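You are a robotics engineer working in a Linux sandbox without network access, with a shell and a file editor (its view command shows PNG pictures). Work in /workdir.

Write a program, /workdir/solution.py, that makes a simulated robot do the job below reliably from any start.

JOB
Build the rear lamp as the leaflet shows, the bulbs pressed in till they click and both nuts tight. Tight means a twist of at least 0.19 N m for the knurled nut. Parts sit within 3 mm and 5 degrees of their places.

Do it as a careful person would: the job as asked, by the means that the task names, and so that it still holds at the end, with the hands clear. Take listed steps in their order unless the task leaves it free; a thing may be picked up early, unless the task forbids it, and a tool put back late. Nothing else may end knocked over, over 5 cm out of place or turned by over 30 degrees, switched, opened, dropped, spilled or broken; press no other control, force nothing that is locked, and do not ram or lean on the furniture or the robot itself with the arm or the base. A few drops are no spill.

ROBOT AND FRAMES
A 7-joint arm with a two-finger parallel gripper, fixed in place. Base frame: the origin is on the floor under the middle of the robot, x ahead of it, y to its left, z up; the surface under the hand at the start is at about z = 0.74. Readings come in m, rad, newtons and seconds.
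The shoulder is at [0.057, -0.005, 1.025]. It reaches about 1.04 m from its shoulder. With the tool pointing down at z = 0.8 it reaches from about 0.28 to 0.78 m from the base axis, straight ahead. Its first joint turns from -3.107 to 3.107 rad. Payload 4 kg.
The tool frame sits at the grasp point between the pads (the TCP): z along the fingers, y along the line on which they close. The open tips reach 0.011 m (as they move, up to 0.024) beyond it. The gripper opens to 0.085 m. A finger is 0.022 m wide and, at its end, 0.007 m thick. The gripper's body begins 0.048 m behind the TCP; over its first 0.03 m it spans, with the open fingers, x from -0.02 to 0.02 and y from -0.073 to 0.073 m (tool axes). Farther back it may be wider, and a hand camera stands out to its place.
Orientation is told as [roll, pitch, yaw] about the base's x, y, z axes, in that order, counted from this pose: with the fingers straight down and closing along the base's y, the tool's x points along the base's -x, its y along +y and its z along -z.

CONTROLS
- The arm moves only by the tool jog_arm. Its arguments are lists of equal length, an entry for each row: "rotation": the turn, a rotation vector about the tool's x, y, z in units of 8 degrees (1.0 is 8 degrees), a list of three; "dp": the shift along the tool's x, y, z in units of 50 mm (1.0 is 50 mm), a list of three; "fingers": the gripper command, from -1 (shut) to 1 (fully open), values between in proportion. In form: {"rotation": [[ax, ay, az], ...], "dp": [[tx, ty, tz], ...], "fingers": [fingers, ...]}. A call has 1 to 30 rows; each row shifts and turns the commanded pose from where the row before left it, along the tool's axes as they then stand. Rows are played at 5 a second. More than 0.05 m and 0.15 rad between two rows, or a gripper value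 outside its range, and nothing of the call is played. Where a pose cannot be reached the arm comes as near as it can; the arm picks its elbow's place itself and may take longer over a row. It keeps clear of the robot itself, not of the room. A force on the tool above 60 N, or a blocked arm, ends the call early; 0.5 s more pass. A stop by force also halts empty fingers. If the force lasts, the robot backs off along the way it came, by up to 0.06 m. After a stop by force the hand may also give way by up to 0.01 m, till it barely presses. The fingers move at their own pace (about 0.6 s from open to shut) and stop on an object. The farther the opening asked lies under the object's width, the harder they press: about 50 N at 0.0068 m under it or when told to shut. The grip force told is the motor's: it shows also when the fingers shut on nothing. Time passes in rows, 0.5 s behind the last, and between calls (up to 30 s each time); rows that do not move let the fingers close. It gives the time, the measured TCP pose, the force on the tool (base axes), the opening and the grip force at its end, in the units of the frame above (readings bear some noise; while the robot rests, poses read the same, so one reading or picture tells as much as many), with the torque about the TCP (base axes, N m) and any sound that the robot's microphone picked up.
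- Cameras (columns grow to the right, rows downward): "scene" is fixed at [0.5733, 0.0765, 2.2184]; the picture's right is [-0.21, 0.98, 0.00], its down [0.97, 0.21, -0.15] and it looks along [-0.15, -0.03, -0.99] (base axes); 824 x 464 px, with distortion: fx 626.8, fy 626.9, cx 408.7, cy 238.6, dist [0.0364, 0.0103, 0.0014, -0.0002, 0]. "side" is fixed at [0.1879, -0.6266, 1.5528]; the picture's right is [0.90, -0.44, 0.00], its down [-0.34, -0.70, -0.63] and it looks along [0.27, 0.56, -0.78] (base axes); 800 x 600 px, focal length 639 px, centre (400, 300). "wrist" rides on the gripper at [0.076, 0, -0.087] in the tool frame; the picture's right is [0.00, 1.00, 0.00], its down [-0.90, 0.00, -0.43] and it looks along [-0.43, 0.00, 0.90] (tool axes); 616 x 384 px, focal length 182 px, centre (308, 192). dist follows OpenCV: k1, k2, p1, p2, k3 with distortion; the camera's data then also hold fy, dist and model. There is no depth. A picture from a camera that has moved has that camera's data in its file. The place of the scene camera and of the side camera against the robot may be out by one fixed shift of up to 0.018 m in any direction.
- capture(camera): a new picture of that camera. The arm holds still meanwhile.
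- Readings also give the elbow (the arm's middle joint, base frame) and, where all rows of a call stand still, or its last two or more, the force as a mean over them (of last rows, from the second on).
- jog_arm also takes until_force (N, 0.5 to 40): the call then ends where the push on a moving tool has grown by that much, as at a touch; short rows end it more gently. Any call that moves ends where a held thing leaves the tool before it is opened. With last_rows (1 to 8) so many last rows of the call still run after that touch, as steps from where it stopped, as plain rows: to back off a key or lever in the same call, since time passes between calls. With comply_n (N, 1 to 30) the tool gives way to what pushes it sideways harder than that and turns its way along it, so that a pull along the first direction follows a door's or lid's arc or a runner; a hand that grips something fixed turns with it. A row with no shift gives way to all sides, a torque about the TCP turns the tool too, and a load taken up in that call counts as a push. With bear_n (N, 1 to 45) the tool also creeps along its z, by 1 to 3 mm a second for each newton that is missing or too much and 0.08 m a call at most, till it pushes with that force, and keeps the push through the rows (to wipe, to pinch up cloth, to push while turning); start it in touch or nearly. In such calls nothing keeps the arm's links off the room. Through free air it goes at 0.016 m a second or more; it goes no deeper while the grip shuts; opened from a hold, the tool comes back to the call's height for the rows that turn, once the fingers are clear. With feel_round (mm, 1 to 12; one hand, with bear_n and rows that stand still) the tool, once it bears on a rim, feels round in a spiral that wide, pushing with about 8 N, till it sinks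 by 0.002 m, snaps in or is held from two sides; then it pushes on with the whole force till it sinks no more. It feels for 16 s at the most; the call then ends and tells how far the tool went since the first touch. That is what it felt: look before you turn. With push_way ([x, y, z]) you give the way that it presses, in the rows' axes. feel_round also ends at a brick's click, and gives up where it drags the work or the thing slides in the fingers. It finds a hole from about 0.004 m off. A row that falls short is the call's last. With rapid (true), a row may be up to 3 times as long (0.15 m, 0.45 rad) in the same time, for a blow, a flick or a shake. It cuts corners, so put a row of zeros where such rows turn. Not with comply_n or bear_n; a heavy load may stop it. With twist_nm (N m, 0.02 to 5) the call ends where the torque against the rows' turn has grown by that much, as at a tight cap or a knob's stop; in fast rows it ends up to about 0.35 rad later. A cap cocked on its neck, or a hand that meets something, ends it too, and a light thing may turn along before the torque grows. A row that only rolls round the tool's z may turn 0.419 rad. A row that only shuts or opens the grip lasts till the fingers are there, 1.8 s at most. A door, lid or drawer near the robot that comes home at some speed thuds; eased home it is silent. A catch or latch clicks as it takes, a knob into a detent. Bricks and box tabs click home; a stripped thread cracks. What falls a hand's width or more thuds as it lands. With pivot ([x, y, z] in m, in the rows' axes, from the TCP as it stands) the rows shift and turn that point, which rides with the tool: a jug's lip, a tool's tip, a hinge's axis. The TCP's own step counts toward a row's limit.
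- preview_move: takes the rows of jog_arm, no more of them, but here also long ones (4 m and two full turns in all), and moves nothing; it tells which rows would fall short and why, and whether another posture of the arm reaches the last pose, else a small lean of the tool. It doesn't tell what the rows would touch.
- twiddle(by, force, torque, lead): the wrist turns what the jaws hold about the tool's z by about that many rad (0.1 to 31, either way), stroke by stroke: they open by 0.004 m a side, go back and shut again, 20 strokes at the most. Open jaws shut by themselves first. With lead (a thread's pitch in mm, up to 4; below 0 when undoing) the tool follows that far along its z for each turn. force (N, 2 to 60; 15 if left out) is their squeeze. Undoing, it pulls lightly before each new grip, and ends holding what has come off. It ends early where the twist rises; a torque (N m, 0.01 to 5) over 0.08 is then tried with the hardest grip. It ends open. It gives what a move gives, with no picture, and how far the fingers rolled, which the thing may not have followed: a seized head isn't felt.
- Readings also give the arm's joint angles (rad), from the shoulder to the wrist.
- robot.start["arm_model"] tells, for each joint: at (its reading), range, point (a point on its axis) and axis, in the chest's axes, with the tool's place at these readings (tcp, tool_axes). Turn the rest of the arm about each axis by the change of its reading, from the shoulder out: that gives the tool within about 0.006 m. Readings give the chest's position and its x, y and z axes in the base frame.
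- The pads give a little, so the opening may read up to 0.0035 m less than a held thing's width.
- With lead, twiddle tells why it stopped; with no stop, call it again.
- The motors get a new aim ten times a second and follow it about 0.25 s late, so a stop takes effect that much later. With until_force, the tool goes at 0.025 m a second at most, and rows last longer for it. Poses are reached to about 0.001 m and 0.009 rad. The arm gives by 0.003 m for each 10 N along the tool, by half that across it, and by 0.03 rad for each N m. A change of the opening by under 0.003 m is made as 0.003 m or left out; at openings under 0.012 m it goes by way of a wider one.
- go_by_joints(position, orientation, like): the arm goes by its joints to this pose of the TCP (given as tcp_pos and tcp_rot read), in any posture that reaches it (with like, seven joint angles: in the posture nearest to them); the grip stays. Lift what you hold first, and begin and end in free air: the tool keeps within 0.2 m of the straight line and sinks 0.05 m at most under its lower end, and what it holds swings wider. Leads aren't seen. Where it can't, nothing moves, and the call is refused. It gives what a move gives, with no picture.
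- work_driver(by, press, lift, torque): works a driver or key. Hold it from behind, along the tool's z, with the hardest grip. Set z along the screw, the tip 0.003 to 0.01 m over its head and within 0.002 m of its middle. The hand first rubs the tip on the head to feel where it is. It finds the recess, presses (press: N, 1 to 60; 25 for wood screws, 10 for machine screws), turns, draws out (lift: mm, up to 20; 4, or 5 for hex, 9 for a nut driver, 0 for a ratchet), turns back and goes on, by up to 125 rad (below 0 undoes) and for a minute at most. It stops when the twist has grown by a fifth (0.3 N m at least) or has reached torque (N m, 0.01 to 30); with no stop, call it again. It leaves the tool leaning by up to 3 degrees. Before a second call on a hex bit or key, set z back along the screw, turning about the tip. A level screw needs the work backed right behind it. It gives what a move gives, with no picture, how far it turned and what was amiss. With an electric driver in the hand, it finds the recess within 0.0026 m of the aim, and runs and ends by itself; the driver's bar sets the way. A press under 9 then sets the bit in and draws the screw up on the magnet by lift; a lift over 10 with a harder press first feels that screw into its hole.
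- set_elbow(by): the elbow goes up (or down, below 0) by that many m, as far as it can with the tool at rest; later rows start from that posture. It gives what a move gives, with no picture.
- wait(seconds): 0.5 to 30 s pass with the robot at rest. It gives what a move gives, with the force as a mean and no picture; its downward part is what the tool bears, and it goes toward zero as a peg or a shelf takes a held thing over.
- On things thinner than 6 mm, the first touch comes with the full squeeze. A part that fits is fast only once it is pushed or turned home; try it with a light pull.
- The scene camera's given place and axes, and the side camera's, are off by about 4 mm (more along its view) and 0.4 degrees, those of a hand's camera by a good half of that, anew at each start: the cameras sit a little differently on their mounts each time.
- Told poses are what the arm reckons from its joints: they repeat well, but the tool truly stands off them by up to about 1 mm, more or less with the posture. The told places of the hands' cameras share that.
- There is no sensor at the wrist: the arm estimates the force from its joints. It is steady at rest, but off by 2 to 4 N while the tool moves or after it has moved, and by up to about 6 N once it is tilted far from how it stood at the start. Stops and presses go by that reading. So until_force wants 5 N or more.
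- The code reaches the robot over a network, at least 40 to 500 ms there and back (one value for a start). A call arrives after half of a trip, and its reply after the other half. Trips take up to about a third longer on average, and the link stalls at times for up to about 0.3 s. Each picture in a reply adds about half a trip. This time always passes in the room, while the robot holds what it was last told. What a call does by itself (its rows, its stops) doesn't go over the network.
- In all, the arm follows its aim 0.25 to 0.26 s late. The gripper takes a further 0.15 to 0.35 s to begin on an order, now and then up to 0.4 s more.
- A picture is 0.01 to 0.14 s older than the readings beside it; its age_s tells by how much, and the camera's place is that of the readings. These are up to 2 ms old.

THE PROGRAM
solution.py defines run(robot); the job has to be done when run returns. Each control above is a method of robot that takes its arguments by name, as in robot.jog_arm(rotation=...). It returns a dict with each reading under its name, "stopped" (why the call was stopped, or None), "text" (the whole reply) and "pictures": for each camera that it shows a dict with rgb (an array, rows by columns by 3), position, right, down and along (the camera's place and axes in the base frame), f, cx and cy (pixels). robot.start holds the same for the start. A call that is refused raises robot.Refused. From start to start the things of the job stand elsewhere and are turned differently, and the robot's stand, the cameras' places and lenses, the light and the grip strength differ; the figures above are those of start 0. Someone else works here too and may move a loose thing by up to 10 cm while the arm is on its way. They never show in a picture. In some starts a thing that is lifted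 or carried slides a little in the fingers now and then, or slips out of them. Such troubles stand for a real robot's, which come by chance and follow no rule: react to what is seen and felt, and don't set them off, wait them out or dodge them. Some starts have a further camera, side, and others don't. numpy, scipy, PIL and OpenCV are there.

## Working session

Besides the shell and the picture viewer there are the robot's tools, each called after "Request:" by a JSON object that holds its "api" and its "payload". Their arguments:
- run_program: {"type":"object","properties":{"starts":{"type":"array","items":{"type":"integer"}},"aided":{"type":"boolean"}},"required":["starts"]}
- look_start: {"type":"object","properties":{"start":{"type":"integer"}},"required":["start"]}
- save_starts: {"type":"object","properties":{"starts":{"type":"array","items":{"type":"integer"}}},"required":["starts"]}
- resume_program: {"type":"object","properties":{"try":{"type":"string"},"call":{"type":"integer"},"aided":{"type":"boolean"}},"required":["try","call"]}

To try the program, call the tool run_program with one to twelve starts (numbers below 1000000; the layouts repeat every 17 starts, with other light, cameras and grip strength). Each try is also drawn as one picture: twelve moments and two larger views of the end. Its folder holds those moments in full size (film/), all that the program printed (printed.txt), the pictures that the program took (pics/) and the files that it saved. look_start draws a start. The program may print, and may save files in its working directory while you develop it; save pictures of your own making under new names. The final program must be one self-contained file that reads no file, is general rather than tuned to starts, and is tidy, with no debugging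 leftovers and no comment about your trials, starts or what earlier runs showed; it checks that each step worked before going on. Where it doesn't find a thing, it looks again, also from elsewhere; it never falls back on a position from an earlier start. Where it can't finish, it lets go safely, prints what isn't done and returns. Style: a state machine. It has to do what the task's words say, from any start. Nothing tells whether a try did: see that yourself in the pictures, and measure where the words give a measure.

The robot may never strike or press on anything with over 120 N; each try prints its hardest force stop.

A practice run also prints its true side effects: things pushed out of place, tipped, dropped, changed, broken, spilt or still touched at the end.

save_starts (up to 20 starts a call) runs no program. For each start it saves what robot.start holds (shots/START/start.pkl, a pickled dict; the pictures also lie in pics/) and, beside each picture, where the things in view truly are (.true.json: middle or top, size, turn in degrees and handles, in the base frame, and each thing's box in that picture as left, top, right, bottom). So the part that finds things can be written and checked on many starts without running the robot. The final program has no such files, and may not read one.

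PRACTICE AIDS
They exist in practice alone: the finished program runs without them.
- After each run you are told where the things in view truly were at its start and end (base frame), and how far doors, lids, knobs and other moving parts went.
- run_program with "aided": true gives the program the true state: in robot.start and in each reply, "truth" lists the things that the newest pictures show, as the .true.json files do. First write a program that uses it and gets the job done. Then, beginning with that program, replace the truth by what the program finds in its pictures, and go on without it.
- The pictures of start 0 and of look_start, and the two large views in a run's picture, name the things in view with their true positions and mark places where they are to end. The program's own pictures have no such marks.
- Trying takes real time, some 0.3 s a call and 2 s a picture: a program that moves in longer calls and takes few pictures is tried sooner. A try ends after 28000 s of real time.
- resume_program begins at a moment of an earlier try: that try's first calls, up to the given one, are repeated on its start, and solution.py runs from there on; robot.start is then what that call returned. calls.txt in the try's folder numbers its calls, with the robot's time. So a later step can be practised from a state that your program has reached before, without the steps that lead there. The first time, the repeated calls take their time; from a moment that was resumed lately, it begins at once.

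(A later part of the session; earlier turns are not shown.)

```bash
cd /workdir; cat src/60_job.py; cat hooks.py
```

```text
# ---------------------------------------------------------------- the hand with its camera

HIGH = 1.12
LOOKOUTS = (-0.35, 1.4)


class Hand:
    """Moves the arm round the bench, carries a part and takes the pictures."""

    def __init__(self, robot):
        self.robot, self.arm, self.bench, self.mount = robot, Arm(robot), Bench(), Mount()
        self.fixed = {name: np.zeros(3) for name in robot.start["pictures"] if name != "wrist"}
        self.part, self.held = None, None

    @property
    def carries(self):
        return self.arm.load_width is not None

    def points(self):
        own = [finger_points(self.arm.width, self.arm.width), hand_points(self.arm.width)]
        return np.vstack(own + ([self.held(self.part.body)] if self.carries else []))

    def azimuth(self, point):
        return bearing(point - self.arm.kin.shoulder)

    def go(self, goal):
        """Travels to a pose over everything that stands on the bench."""
        arm = self.arm
        least = min(0.1, arm.kin.margin(arm.joints) - 0.02)
        routes = self.bench.routes(arm.aim, goal, self.points(), arm.kin.shoulder)
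        route = next((r for r in routes if arm.kin.follow(r, arm.joints) > least), None)
        if route and not arm.play(route) and "force" in arm.stopped:
            raise Trouble("the hand met something on its way")
        if arm.miss(goal) > 0.015:
            self.rise()
            arm.repose(self.lookout(self.azimuth(goal.p)))
            routes = self.bench.routes(arm.aim, goal, self.points(), arm.kin.shoulder)
            arm.play(max(routes, key=lambda r: min(0.1, arm.kin.follow(r, arm.joints))))
        if arm.miss(goal, 0.0) > 0.002:
            arm.aim = arm.pose
            arm.move(goal)
        if arm.miss(goal) > 0.008:
            raise Trouble("a pose could not be reached")

    def rise(self):
        """Goes up clear of the bench and draws in."""
        arm = self.arm
        arm.move(arm.aim.at_height(max(arm.aim.p[2], TABLE + 0.12)))
        outwards = flat(arm.aim.p - arm.kin.shoulder)
        arm.move(arm.aim.shifted(-unit(outwards) * max(0.0, norm(outwards) - 0.5)).at_height(HIGH))

    def lookout(self, azimuth):
        return Pose(flat(self.arm.kin.shoulder) + 0.4 * heading(azimuth) + UP * HIGH, tool_axes(azimuth + math.pi, -0.5))

    def look(self):
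        self.arm.rest()
        return View(self.robot.capture(camera="wrist")["pictures"]["wrist"], self.arm.width, self.mount)

    def look_round(self):
        """New pictures from the fixed cameras, by name, with the arm left out."""
        views = {}
        for name, shift in self.fixed.items():
            views[name] = View(self.robot.capture(camera=name)["pictures"][name]).masked(self.arm.hulls())
            views[name].camera = views[name].told.shifted(shift)
        return views

    def viewpoint(self, target, distance, yaw, pitch, slant):
        """The tool's pose that puts the camera at a distance from a target, looking down at that slant."""
        sight = tool_axes(yaw, slant)[:, 2]
        return Pose(target - distance * sight, tool_axes(yaw, pitch)) @ Pose(-CAMERA_AT)

    def look_at(self, target, distance=0.2):
        """Goes to look at a point from above, as straight down as it can."""
        outwards, options = self.azimuth(target) + math.pi, []
        for swivel in (0.0, 0.8, -0.8, 1.6, -1.6):
            for pitch, slant in ((-0.35, 0.0), (0.0, 0.1), (-0.6, -0.3), (-0.85, -0.5), (0.0, 0.4), (0.3, 0.4)):
                for farther in (0.0, 0.04):
                    pose = self.viewpoint(target, distance + farther, outwards + swivel, pitch, slant)
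                    if self.bench.headroom(pose(self.points()), TABLE + CLUTTER + 0.012, 0.015) > 0:
                        ease = self.arm.kin.ease(pose)
                        options.append((abs(slant) + 0.3 * abs(swivel) + 5 * farther - ease + 10 * (ease < 0), pose))
        if not options:
            raise Trouble("no place to look from")
        self.go(min(options, key=lambda option: option[0])[1])
        return self.look()

    def close(self, part, width, held):
        self.arm.grip(max(0.0, width - part.squeeze))
        if not self.arm.grips(width):
            raise Trouble(f"the fingers did not close on the {part.name}")
        self.part, self.held, self.arm.load_width = part, held, self.arm.width

    def look_at_load(self):
        """Takes a picture and finds the carried part in the hand anew; returns the view with the part left out."""
        view = self.look()
        (held, fit), (slid, loose) = (fit_held(view, self.part, self.held, looseness) for looseness in (1, 6))
        if loose.count > 1.15 * fit.count + 3:
            held, fit = fit_held(view, self.part, slid, 1)
        if fit.share < 0.45:
            raise Trouble(f"the {self.part.name} sits askew in the hand")
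        self.held = held
        return view.masked([(view.tool @ held)(self.part.body)])

    def let_go(self, gap=0.006):
        self.arm.grip(min(OPEN, self.arm.width + 2 * gap))
        self.arm.move(self.arm.aim.raised(0.06), 0.02)


# ---------------------------------------------------------------- the state machine

ATTEMPTS = 8
THREAD = 0.001
RUN_DOWN = 35.0
TORQUES = (0.4, 0.3, 0.25)
NUDGES = ((0, 0), (0, 0), (1, 0), (-1, 0), (0, 1), (0, -1))


class Stuck(Exception):
    """The job cannot be finished."""


class Job:
    """Each state is a method that does one thing, checks it and returns the next state."""

    def __init__(self, robot):
        self.hand = Hand(robot)
        self.arm, self.bench, self.kin = self.hand.arm, self.hand.bench, self.hand.arm.kin
        self.done = []
        self.tight = False
        self.troubles = 0
        self.fittings = 0
        self.hint = None
        self.failed_grasps = []
        self.rail_places = []
        self.survey_views = []
        self.resume = self.survey
        self.pose, self.view, self.choice, self.resting_place = None, None, None, None

    @property
    def part(self):
        return STEPS[len(self.done)][0]

    @property
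    def x(self):
        return STEPS[len(self.done)][1]

    def run(self):
        state = self.resume
        while state:
            try:
                state = state()
            except Trouble as trouble:
                print(f"trouble: {trouble}")
                self.troubles += 1
                state = self.recover if self.troubles <= ATTEMPTS else self.give_up
            except Stuck as reason:
                print(f"stuck: {reason}")
                state = self.give_up

    # ------------------------------------------------------------ getting to know the bench

    def survey(self):
        """Finds the housing roughly, from two places of the arm."""
        self.arm.grip(0.078)
        self.hand.rise()
        here = self.hand.azimuth(self.arm.pose.p)
        self.survey_views = []
        for azimuth in sorted(LOOKOUTS, key=lambda angle: abs(angle - here)):
            self.arm.repose(self.hand.lookout(azimuth + 0.15 * self.troubles))
            self.survey_views += [("wrist", self.hand.look()), *self.hand.look_round().items()]
        middle = flat(self.kin.shoulder) + UP * (TABLE + HOUSING_TOP)
        found = [spot for _, view in self.survey_views for spot in HOUSING_STENCIL.find(view, middle, 0.7)]
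        if not found:
            raise Trouble("the housing is not in sight")
        lamp = max(found, key=lambda spot: spot[0])[1]
        amber_left = np.cross(lamp.p - middle, lamp.R[:, 0])[2] > 0
        self.bench.lamp = upright(lamp.p, lamp.yaw + (0 if amber_left else math.pi))
        self.find_leaflet([view for _, view in self.survey_views])
        return self.calibrate

    def find_leaflet(self, views):
        behind = self.bench.lamp.at_height(TABLE) @ upright((0, -0.25, 0), -math.pi / 2)
        yaws = behind.yaw + np.radians(np.arange(-40, 41, 4))
        found = [spot for view in views for spot in LEAFLET_STENCIL.find(view, behind.p, 0.25, yaws)]
        if not found:
            raise Trouble("the leaflet is not in sight")
        self.bench.leaflet = max(found, key=lambda spot: spot[0])[1]

    def calibrate(self):
        """Measures the housing from close by, and with it how the cameras truly sit."""
        hand, lamp = self.hand, self.bench.lamp
        hand.mount = Mount()
        spots = HOUSING_STENCIL.find(hand.look_at(lamp.p, 0.22), lamp.p, 0.06, lamp.yaw + np.radians(np.arange(-10, 11, 2)))
        if not spots:
            raise Trouble("the housing is not where it seemed to be")
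        lamp, views = spots[0][1], []
        for swivel, pitch, slant in ((0.0, 0.3, 0.6), (0.0, 0.0, 0.1), (math.pi / 2, 0.0, 0.1)):
            hand.go(hand.viewpoint(lamp.p, 0.17, lamp.yaw + math.pi / 2 + swivel, pitch, slant))
            views.append(hand.look())
        hand.mount.true, lamp, fit = calibrate(views, hand.mount, lamp)
        if fit.share < 0.6:
            raise Trouble("the housing could not be measured")
        self.bench.lamp = lamp
        for name in hand.fixed:
            spots = [spot for camera, view in self.survey_views if camera == name for spot in HOUSING_STENCIL.find(view, lamp.p, 0.04)]
            if spots:
                hand.fixed[name] += flat(lamp.p - max(spots, key=lambda spot: spot[0])[1].p)
        for camera, view in self.survey_views:
            if camera != "wrist":
                view.camera = view.told.shifted(hand.fixed[camera])
        self.find_leaflet([view for _, view in self.survey_views])
        return self.next_step

    def next_step(self):
        self.troubles, self.hint, self.failed_grasps = 0, None, []
        self.resume = self.find if len(self.done) < len(STEPS) else self.tighten
        return self.resume

    # ------------------------------------------------------------ finding and taking a part

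    def spots(self, views, leniency):
        middle = self.bench.lamp.at_height(TABLE + self.part.plan_height).p
        found = [spot for view in views
                 for spot in self.part.stencil.find(view.masked(self.bench.hulls()), middle, 0.7, leniency=leniency)]
        return [spot.p for _, spot in sorted(found, key=lambda spot: -spot[0]) if norm(flat(spot.p - self.kin.shoulder)) < 1.05]

    def leads(self):
        """Places where the part may be, likeliest first; each source is asked only when those before are used up."""
        hand, lamp = self.hand, self.bench.lamp
        if self.hint is not None:
            yield self.hint
        yield from self.spots(hand.look_round().values(), 1.5)[:2]
        for swivel in (1.0, -1.0):
            hand.go(hand.lookout(hand.azimuth(lamp.p) + swivel))
            yield from self.spots([hand.look(), *hand.look_round().values()], 1.0)[:3]
        for y, along in ((0.13, (0.0, -0.2, -0.4, -0.6)), (-0.12, (-0.6, -0.4, -0.2, 0.0, 0.2, 0.4)), (0.13, (0.4, 0.2))):
            yield from (lamp((x, y, 0)) for x in along)

    def find(self):
        """Goes from lead to lead till the hand camera shows the part."""
        self.arm.grip(0.078)
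        visited = []
        for lead in self.leads():
            for _ in range(3):
                if any(norm(flat(lead - place)) < 0.03 for place in visited):
                    break
                visited.append(lead)
                self.view = self.hand.look_at(flat(lead) + UP * (TABLE + 0.01))
                self.pose = locate(self.view.masked(self.bench.hulls()), self.part, lead)
                if self.pose is None:
                    break
                if norm(flat(self.pose.p - lead)) < 0.05:
                    self.hint = self.pose.p
                    return self.plan
                lead = self.pose.p
        raise Stuck(f"the {self.part.name} cannot be found")

    def fittings_for(self, held):
        """The ways to set the part on the lamp from this hold, as (ease, turn), best first."""
        found = []
        for yaw in self.part.seat_yaws(held):
            tool = self.bench.lamp @ upright((self.x, 0, self.part.entry), yaw) @ held.inv()
            if self.bench.headroom(tool(hand_points(0.04)), TABLE + CLUTTER, -0.01) > 0:
                found.append((self.kin.ease(tool) + 0.02 * self.kin.margin(self.kin.posture(tool)), yaw))
        return sorted((entry for entry in found if entry[0] > 0.1), reverse=True)

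    def rated_grasps(self, pose, views, direct_only=False):
        """The grasps that the arm can make here, as (cost, number, direct), cheapest first."""
        rated = []
        for number, grasp in enumerate(self.part.grasps(pose)):
            if direct_only and not (grasp.direct and grasp.cost < 0.1):
                continue
            cost = grasp.cost + self.bench.risk(grasp.tool, grasp.opening, grasp.width, views)
            cost += 2 * sum(norm(tool.p - grasp.tool.p) + 0.05 * norm(tool.R - grasp.tool.R) < 0.015 for tool in self.failed_grasps)
            ease = min(self.kin.ease(grasp.tool.raised(by)) for by in (0.0, 0.06)) if cost < math.inf else -1
            if ease > 0:
                direct = grasp.direct and bool(self.fittings_for(grasp.tool.inv() @ pose))
                rated.append((cost + 1 - ease + (0 if direct else 3), number, direct))
        return sorted(rated)

    def resting_places(self, pose, views):
        """Poses in which the part could be laid down on bare bench near the lamp, nearest first."""
        lamp, part = self.bench.lamp, self.part
        if isinstance(part, Plate):
            for place in self.rail_places:
                yield Pose(flat(place.p) + UP * (TABLE + RAIL_TOP), turn(UP * wrap(2 * (place.yaw - pose.yaw)) / 2) @ pose.R)
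        spots = lamp.at_height(TABLE)(box_corners(np.arange(-0.45, 0.46, 0.03), np.arange(-0.15, 0.16, 0.03), (0,)))
        shape = (part.body - part.body.mean(0)) @ pose.R.T * (1, 1, 0)
        around = np.vstack([(shape + 0.035 * heading(angle)) * scale for angle in FULL_TURN for scale in (0.5, 1.0)])
        for spot in sorted(spots, key=lambda spot: norm(spot - pose.p)):
            for yaw in sorted(wrap(FULL_TURN), key=abs):
                bare = np.max([view.tint_at("bench", upright(spot, yaw)(around)) for view in views], axis=0)
                if bare.min() > 0.5:
                    yield upright(flat(spot), yaw) @ pose.shifted(-flat(pose(part.body.mean(0))))

    def plan(self):
        """Chooses the grasp; where none leads to the lamp, also a place to lay the part down for a better one."""
        views = None
        for cost, self.choice, direct in self.rated_grasps(self.pose, [self.view])[:6]:
            self.resting_place = None
            if direct:
                return self.take
            views = views or [view.masked(self.bench.hulls()) for view in (self.view, *self.hand.look_round().values())]
            grasp = self.part.grasps(self.pose)[self.choice]
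            for place in self.resting_places(self.pose, views):
                tool = place @ self.pose.inv() @ grasp.tool
                if self.kin.ease(tool) > 0.3 and self.bench.risk(tool, grasp.opening, grasp.width, views) < 1.0:
                    level = self.part.lying(place)
                    if any(cost < 0.7 for cost, _, _ in self.rated_grasps(level, views, True)[:1]):
                        self.resting_place = place
                        return self.take
        raise Trouble(f"no way to take the {self.part.name}")

    def confirm(self, view):
        """Checks that the part is still where it was seen, and refines its pose."""
        pose, fit = fit_pose([view], self.part.edges, self.pose, self.part.play, (4, 3, 1.5, 1.5))
        if not looks_right(view, self.part, pose, fit):
            raise Trouble(f"the {self.part.name} is no longer where it was")
        self.pose = pose
        return self.part.grasps(pose)[self.choice]

    def take(self):
        """Lowers the open fingers round the part, closes them and lifts it."""
        hand, arm = self.hand, self.arm
        grasp = self.part.grasps(self.pose)[self.choice]
        above = grasp.tool.raised(TABLE + CLUTTER + 0.012 - grasp.tool(finger_points(grasp.opening, grasp.opening))[:, 2].min())
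        arm.opening = grasp.opening
        hand.go(above)
        grasp = self.confirm(hand.look())
        arm.move(grasp.tool.at_height(above.p[2]))
        arm.feel(grasp.tool.p[2], 0.005, 7.0)
        if arm.pose.p[2] > grasp.tool.p[2] + 0.002:
            self.failed_grasps.append(grasp.tool)
            raise Trouble(f"something is in the way beside the {self.part.name}")
        grasp = self.confirm(hand.look())
        arm.settle(grasp.tool)
        hand.close(self.part, grasp.width, arm.pose.inv() @ self.pose)
        arm.move(arm.aim.raised(0.03), 0.01)
        if isinstance(self.part, Plate) and self.pose.tilt < 0.03 and self.pose.p[2] > TABLE + RAIL_TOP / 2 and not self.resting_place:
            self.rail_places.append(self.pose)
        self.fittings = 0
        return self.lay_down if self.resting_place else self.bring

    def lay_down(self):
        """Sets the carried part on its resting place and lets go once it bears on it."""
        tool = self.resting_place @ self.hand.held.inv()
        self.hand.go(tool.raised(0.03))
        self.arm.feel(tool.p[2] - 0.025, 0.004)
        if not self.arm.stopped:
            raise Trouble("nothing bears the part there")
        self.hint = self.resting_place.p
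        self.hand.let_go(0.008)
        return self.find

    # ------------------------------------------------------------ fitting a part

    def lamp_in(self, view):
        """The lamp as this picture shows it, which takes out what the arm's posture adds to the error."""
        lamp = self.bench.lamp
        tall = [lamp(part.body + (x, 0, part.seat)) for part, x in self.done if not isinstance(part, Plate)]
        seen, fit = fit_pose([view.masked(tall)], lamp_edges(self.done), lamp, [0.001, 0.001, 0.0003, STIFF, STIFF, 0.003], (3, 1.5, 1.5))
        return seen if fit.share > 0.5 and fit.count > 30 else lamp

    def bring(self):
        """Carries the part to the lamp and lines it up just above its place."""
        hand, arm, part = self.hand, self.arm, self.part
        ways = self.fittings_for(hand.held)
        if not ways or self.fittings >= len(NUDGES):
            raise Trouble(f"the {part.name} does not go on from this hold")
        place = upright((self.x, 0, 0), ways[0][1])
        hover = place.raised(LAMP_TOP + 0.014)
        hand.go(self.bench.lamp @ hover.shifted(vec(0, part.aside, 0)) @ hand.held.inv())
        lamp = self.lamp_in(hand.look_at_load())
        arm.move(lamp @ hover @ hand.held.inv())
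        entry = lamp @ place.raised(part.entry).shifted(0.0008 * vec(*NUDGES[self.fittings], 0))
        arm.move(entry @ hand.held.inv(), 0.005, until_force=7.0)
        hand.look_at_load()
        arm.settle(entry @ hand.held.inv(), part.lever)
        self.fittings += 1
        return self.insert

    def insert(self):
        """Lowers the part by feel; if it does not go deep enough, draws it out for another go."""
        hand, arm, part = self.hand, self.arm, self.part
        start = arm.aim
        offset = start.p[2] - (arm.pose @ hand.held).p[2] + self.bench.lamp.p[2]
        arm.heard = ""
        if arm.feel(offset + max(part.aim, part.entry - 0.01), 0.001) and part.aim < part.entry - 0.01:
            arm.feel(offset + part.aim, 0.003 if part.entry - part.aim > 0.02 else 0.001)
        if arm.pose.p[2] - offset > part.enough:
            arm.move(start, 0.005)
            return self.bring
        if part is NUT:
            arm.load_width = None
            return self.run_down
        hand.let_go()
        return self.press if part is BULB else self.check

    def press(self):
        """Pushes the bulb home with the closed finger tips, a little harder each time, till it clicks."""
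        hand, arm = self.hand, self.arm
        top = self.bench.lamp((self.x, 0, BULB_TOP + tip_reach(0.0)))
        arm.opening = 0.0
        hand.go(Pose(top + UP * 0.022, tool_axes(hand.azimuth(top) + math.pi)))
        arm.feel(top[2] - 0.003, 0.002)
        for _ in range(18):
            if arm.heard or arm.force[2] > 52 or arm.pose.p[2] < top[2] - 0.008:
                break
            arm.move(arm.aim.raised(-0.002), 0.001)
        arm.move(Pose(top + UP * 0.04, arm.aim.R), 0.02)
        if not arm.heard:
            raise Trouble("the bulb did not click")
        arm.grip(0.05)
        return self.check

    def screw(self, angle, torque):
        """Turns the nut between the fingers by up to that angle; True if it stopped at the torque."""
        while angle > 0.5:
            self.arm.call("twiddle", by=min(angle, 31.0), force=15, torque=torque, lead=1000 * THREAD)
            self.arm.opening = self.arm.width
            if self.arm.stopped:
                return True
            angle -= max(self.arm.reply["fingers rolled"], 1.0)
        return False

    def run_down(self):
        """Runs the nut down to just above the bezel; drawn up alone, it would tip the bezel."""
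        self.screw(RUN_DOWN, TORQUES[-1])
        self.hand.let_go(0.004)
        return self.check

    def seen_on_lamp(self, view, part, x):
        """The part's pose relative to its place on the lamp; None if the picture does not show it there."""
        place = self.lamp_in(view) @ Pose((x, 0, part.seat))
        pose, fit = fit_pose([view], part.edges, place, [0.001, 0.001, 0.003, 0.02, 0.02, 0.01], (4, 3, 1.5, 1.5))
        return place.inv() @ pose if looks_right(view, part, pose, fit) else None

    def check(self):
        """Looks whether the part sits in its place."""
        off = self.seen_on_lamp(self.hand.look(), self.part, self.x)
        print(f"{self.part.name}: {'not seen' if off is None else (off.p * 1000).round(1)}")
        self.done.append(STEPS[len(self.done)])
        return self.next_step

    def tighten(self):
        """Draws the nuts up in turn till neither goes any farther."""
        hand, arm = self.hand, self.arm
        firm, torques = 0, list(TORQUES)
        for x in 4 * STUDS[::-1]:
            nut = self.bench.lamp((x, 0, NUT.seat + 0.006 + tip_reach(2 * NUT_R)))
            arm.opening = 0.044
            hand.go(Pose(nut + UP * 0.035, tool_axes(hand.azimuth(nut) + math.pi)))
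            arm.feel(nut[2], 0.005, 7.0)
            arm.settle(Pose(nut, arm.aim.R))
            while not self.screw(14.0, torques[0]):
                torques.pop(0)
                if not torques:
                    raise Stuck("a nut does not get tight")
            firm = firm + 1 if arm.reply["fingers rolled"] < 0.2 else 1
            hand.let_go(0.004)
            if firm == 3:
                self.tight = True
                return self.finish
        raise Stuck("the nuts do not stay tight")

    # ------------------------------------------------------------ troubles and the end

    def recover(self):
        """Frees the hand, so that the step can begin again."""
        hand, arm = self.hand, self.arm
        if hand.carries:
            self.put_aside()
        else:
            arm.grip(max(arm.opening, arm.width))
            arm.move(arm.aim.raised(0.05), 0.02)
        return self.resume

    def put_aside(self):
        self.resting_place = self.pose
        self.lay_down()

    def give_up(self):
        try:
            if self.hand.carries:
                self.put_aside()
        except Trouble as trouble:
            print(f"trouble: {trouble}")
        return self.finish

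    def finish(self):
        """Takes the hand away and tells what is left to do."""
        try:
            self.hand.rise()
        except Trouble as trouble:
            print(f"trouble: {trouble}")
        left = [f"fit the {part.name}" for part, _ in STEPS[len(self.done):]] + ([] if self.tight else ["tighten the nuts"])
        print("not done: " + ", ".join(left) if left else "the lamp is built")


def run(robot):
    Job(robot).run()


# ==== practice hooks (never part of the final file)
import pickle, time, traceback
np.set_printoptions(precision=4, suppress=True, linewidth=220)
_S = {'shots': [], 'job': None, 'state': '', 'truth': None, 'n': 0}
def _true(part):
    return [t for t in (_S['truth'] or []) if part.name in t['name']]
class _Spy:
    def __init__(self, robot): self._r = robot; self.start = robot.start; self.Refused = robot.Refused
    def __getattr__(self, name):
        f = getattr(self._r, name)
        def call(**kw):
            r = f(**kw); _S['n'] += 1
            if r.get('truth') is not None and (name == 'capture' and kw['camera'] == 'wrist'): _S['truth'] = r['truth']
            if name == 'capture':
                j = _S['job']; p = dict(r['pictures'][kw['camera']]); m = j.hand.mount
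                p['rgb'] = cv2.imencode('.png', p['rgb'])[1]
                _S['shots'].append(dict(tag='%s %s' % (_S['state'], kw['camera']), pic=p, width=j.arm.width, mount=(m.true.p, m.true.R), cam=kw['camera'], call=_S['n'], truth=r.get('truth'), step=len(j.done),
                    joints=j.arm.joints, lamp=j.bench.lamp and (j.bench.lamp.p, j.bench.lamp.R), leaflet=j.bench.leaflet and (j.bench.leaflet.p, j.bench.leaflet.R), held=j.hand.held and (j.hand.held.p, j.hand.held.R), pose=j.pose and (j.pose.p, j.pose.R)))
            elif r.get('stopped') or r.get('heard') or name == 'twiddle':
                print('      #%d %s t=%.0f z=%.4f F=%s w=%.4f/%.0f stop=%r heard=%r %s' % (_S['n'], name, r['clock'], r['tcp_pos'][2], r['wrist_force'], r['width'], r['gripper_force'], r.get('stopped'), r.get('heard'), r.get('fingers rolled', '')))
            return r
        return call
def _wrap_state(name):
    f = getattr(Job, name)
    def g(self):
        _S['state'] = name; a = self.arm
        print('[%s] step %d call %d shot %d t=%.0f p=%s q=%s' % (name, len(self.done), _S['n'], len(_S['shots']), a.reply['clock'], a.pose.p.round(3), a.joints.round(1)))
        t0 = time.process_time(); r = f(self)
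        if name == 'survey' or name == 'calibrate':
            m = self.hand.mount
            print('    lamp', self.bench.lamp.p, round(self.bench.lamp.yaw, 4), 'leaflet', self.bench.leaflet.p, round(self.bench.leaflet.yaw, 2), 'mount', (m.true.p - m.told.p) * 1000, turn_of(m.true.R @ m.told.R.T) * 1000, self.hand.fixed)
        if name == 'find': print('    found', self.part.name, self.pose(self.part.body.mean(0)), 'tilt %.2f' % self.pose.tilt, [(t['centre'], t['tilt']) for t in _true(self.part)])
        if name == 'plan':
            g_ = self.part.grasps(self.pose)[self.choice]
            print('    grasp', self.choice, 'cost %.2f risk %.2f ease %.2f pitch %.2f w %.3f' % (g_.cost, self.bench.risk(g_.tool, g_.opening, g_.width, [self.view]), self.kin.ease(g_.tool), g_.tool.tilt, g_.width), 'rest', self.resting_place and self.resting_place.p, 'cpu %.1f' % (time.process_time() - t0))
        if name == 'bring': print('    lined up', (self.bench.lamp.inv() @ a.pose @ self.hand.held)([(0, 0, 0), (self.part.lever, 0, 0)]).ravel() * 1000)
        if name == 'check' and _S['truth']: print('    true', [(self.bench.lamp.inv()(t['centre']) * 1000).round(1).tolist() + [t['tilt']] for t in _true(self.done[-1][0] if r == self.next_step else self.part)])
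        return r
    g.__name__ = name; setattr(Job, name, g)
for _n in 'survey calibrate find plan take lay_down bring insert press run_down check tighten recover give_up finish'.split(): _wrap_state(_n)
_fp, _fh, _cal = fit_pose, fit_held, calibrate
def fit_pose(views, model, guess, sigma, reaches=(6, 3, 1.5, 1.5)):
    P, f = _fp(views, model, guess, sigma, reaches)
    if _S['state'] != 'find': print('      fit', np.round(f.x * 1000, 1), 'share %.2f n %d' % (f.share, f.count))
    return P, f
def fit_held(view, part, held, looseness):
    P, f = _fh(view, part, held, looseness); print('      held', looseness, np.round(f.x * 1000, 1), 'share %.2f n %d' % (f.share, f.count)); return P, f
def calibrate(views, mount, housing):
    r = _cal(views, mount, housing); print('      cal', np.round(r[2].x * 1000, 1), 'share %.2f n %d' % (r[2].share, r[2].count)); return r
def run(robot):
    job = _S['job'] = Job(_Spy(robot))
    try:
        if 'RESUME' in globals(): RESUME(job)
        job.run()
    except Exception: traceback.print_exc(); print(traceback.format_exc())
    finally: pickle.dump(_S['shots'], open('shots.pkl', 'wb'))
```

```bash
cd /workdir; cat dev.py shots.py t15.py; cat t7.py | head -40; ls runs; ls runs/015_start0
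```

```text
import pickle, sys, glob, os, json
src=''.join(open(f).read() for f in sorted(glob.glob('/workdir/src/*.py')))
exec(compile(src,'/workdir/v/all.py','exec')); open('/workdir/v/all.py','w').write(src)
np.set_printoptions(precision=4,suppress=True,linewidth=200)
def draw(view,pts,sc=3,crop=None,im=None,col=(255,0,255)):
    if im is None: im=cv2.resize(view.rgb.clip(0,255).astype(np.uint8),None,fx=sc,fy=sc,interpolation=cv2.INTER_CUBIC)
    if pts is not None and len(pts):
        for (u,v),s in zip(view.project(pts),view.sees(pts)):
            if abs(u)<5000 and abs(v)<5000: cv2.circle(im,(int(round(((u+0.5)*sc-0.5)*16)),int(round(((v+0.5)*sc-0.5)*16))),14,col if s else (255,255,0),-1,cv2.LINE_AA,4)
    if crop is not None: im=im[int(crop[1]*sc):int(crop[3]*sc),int(crop[0]*sc):int(crop[2]*sc)]
    return im
def around(view,pt,half,hy=None):
    u,v=view.project(np.array(pt)); hy=hy or half
    u=int(np.clip(u,half,view.size[0]-half)); v=int(np.clip(v,hy,view.size[1]-hy)); return (u-half,v-hy,u+half,v+hy)
def sheet(f,ims,cols,labels=None):
    h=max(i.shape[0] for i in ims); w=max(i.shape[1] for i in ims)
    rows=(len(ims)+cols-1)//cols; M=np.zeros((rows*h,cols*w,3),np.uint8)
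    for k,i in enumerate(ims):
        M[k//cols*h:k//cols*h+i.shape[0],k%cols*w:k%cols*w+i.shape[1]]=i if i.ndim==3 else i[...,None]
        if labels: cv2.putText(M,str(labels[k]),(k%cols*w+3,k//cols*h+14),0,0.5,(255,255,0),1)
    cv2.imwrite(f,M[:,:,::-1])
def rounded(hl,hw,rc,z,step=0.006):
    P=[];T=[]
    for s in (1,-1):
        for x in np.linspace(-1,1,41)*(hl-rc): P.append((x,s*hw,z)); T.append((-s,0,0))
        for y in np.linspace(-1,1,7)*(hw-rc): P.append((s*hl,y,z)); T.append((0,s,0))
        for t in (1,-1):
            for a in np.linspace(0.25,1.32,3): P.append((s*(hl-rc+rc*math.cos(a)),t*(hw-rc+rc*math.sin(a)),z)); T.append((-t*math.sin(a),s*math.cos(a),0))
    T=np.array(T,float); return np.array(P),T,np.cross(T,UP)
def fit_general(views,geo,p0,sig,reaches=(6,3,1.5,1.5),least=10):
    """geo(p,i)->(points,tangents,use,camera)"""
    names=list(sig); s=np.array([sig[k] for k in names]); u=np.zeros(len(s))
    P=lambda u:{**p0,**{k:p0.get(k,0)+u[j]*s[j] for j,k in enumerate(names)}}
    for reach in reaches:
        M=[]
        for i,v in enumerate(views):
            pts,tan,use,cam=geo(P(u),i); v.camera=cam
            px,n,st,seen=v.find_edges(pts,tan,reach); g=use&seen&(st>least); M.append((g,px[g],n[g]))
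        def res(u,split=False):
            p=P(u); out=[]
            for i,v in enumerate(views):
                pts,_,_,cam=geo(p,i); g,px,n=M[i]; out.append(np.einsum('ij,ij->i',v.project(pts[g],cam)-px,n)+p.get('bias',0))
            return out if split else np.concatenate(out)
        sc=max(0.3,reach/4)
        for _ in range(3):
            r=res(u); J=np.stack([(res(u+1e-3*e)-r)*1e3 for e in np.eye(len(u))],1)
            for _ in range(4):
                w=1/(1+(r/sc)**2)/(3*sc)**2; H=J.T@(J*w[:,None])+np.eye(len(u)); st=-np.linalg.solve(H,J.T@(w*r)+u); u=u+st; r=r+J@st
    return P(u),res(u,True),dict(zip(names,np.sqrt(np.diag(np.linalg.inv(H)))*s))
import sys
from dev import *
def shots(run):
    out=[]
    for s in pickle.load(open(glob.glob(f'/workdir/runs/{int(run):03d}_*/shots.pkl')[0],'rb')):
        m=Mount()
        if isinstance(s,tuple):
            m.true=Pose(s[3],s[4]); v=View(s[1],s[2],m); v.tag=s[0]
        else:
            m.true=Pose(*s['mount']); p=dict(s['pic']); p['rgb']=cv2.imdecode(p['rgb'],1); s['pic']=p
            v=View(p,s['width'],m) if s['cam']=='wrist' else View(p); v.tag=s['tag']; v.s=s
            for k in('lamp','leaflet','held','pose'): setattr(v,k,s[k] and Pose(*s[k]))
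            v.step=s['step']; v.truth=s['truth']; v.part=STEPS[min(v.step,10)][0]
        out.append(v)
    return out
def model(v,part,P): return P(part.edges(P.inv()(v.camera.p)).points)
if __name__=='__main__':
    V=shots(sys.argv[1])
    if len(sys.argv)>2:
        idx=eval(sys.argv[2]); crop=eval(sys.argv[3]); sc=float(sys.argv[4]); cols=int(sys.argv[5])
        sheet('v/a.png',[draw(V[i],None,sc,crop) for i in idx],cols,[f'{i} {V[i].tag}' for i in idx])
    else: print([(i,v.tag) for i,v in enumerate(V)])
from shots import *
V=shots(15); ims=[];lab=[]
for i,v in enumerate(V):
    if v.part is not BULB or v.s['cam']!='wrist' or v.tag.split()[0] not in('find','take'): continue
    t=min([t for t in v.truth if 'bulb' in t['name']],key=lambda t:norm(vec(*t['centre'])-V[i+1].pose.p))
    P=locate(v,BULB,vec(*t['centre']),0.04)
    if P is None: print(i,None); continue
    P,f=fit_pose([v],BULB.edges,P,BULB.play,(3,1.5,1.5))
    print(i,(P((0,0,0.019))-t['centre'])*1000,round(math.degrees(bearing(P.R[:,2]))),t['yaw'],round(f.share,2),f.count)
    ims.append(draw(v,model(v,BULB,P),4,around(v,P((0,0,0.019)),36,42))); lab.append(i)
for i,v in enumerate(V):
    if v.part is BULB and v.tag.startswith('bring'):
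        t=min([t for t in v.truth if 'bulb' in t['name']],key=lambda t:norm(vec(*t['centre'])-v.tool.p))
        P,f=fit_pose([v],BULB.edges,v.tool@v.held,(0.0003,0.002,0.003,0.1,0.01,STIFF),(6,3,1.5,1.5))
        print(i,(P((0,0,0.019))-t['centre'])*1000,round(math.degrees(P.tilt)),t['tilt'],round(f.share,2),f.count,f.x*1000)
        ims.append(draw(v,model(v,BULB,P),4,around(v,P((0,0,0.019)),36,42))); lab.append(i)
sheet('v/a.png',ims,7,lab)
from dev import *
def truth(s):
    T={}
    for f in glob.glob(f'shots/{s}/pics/*.true.json'):
        for t in json.load(open(f))['things']: T[(t['name'],tuple(t['centre']))]=t
    return list(T.values())
if __name__=='__main__':
  for s in range(17,37):
    st=pickle.load(open(f'shots/{s}/start.pkl','rb'))
    print(s,st['tcp_pos'],st['tcp_rot'],np.round(st['joint angles'],1))
    out=[]
    for t in truth(s):
        c=np.array(t['centre']); d=flat(c)-[0.06,0,0]
        if t['name'][5:] in('gasket','reflector','bezel'):
            out.append('%s d=%.2f rel=%d z=%.3f t=%d'%(t['name'][5:8],norm(d),(t['yaw']-math.degrees(bearing(d))+90)%180-90,c[2],t['tilt']))
        elif t['name']=='leaflet': out.append('leaf %s %s %s'%(t['centre'],t['yaw'],t['size']))
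        elif norm(d)>0.7 or norm(d)<0.3: out.append('%s d=%.2f'%(t['name'],norm(d)))
    print('     ','; '.join(out))
002_start1
003_start0
004_start0
005_start0
006_start0
007_start0
008_start0
009_start0
010_start0
011_start0
012_start0
013_start0
015_start0
calls.txt
film
film.png
pics
printed.txt
shots.pkl
solution.py
```

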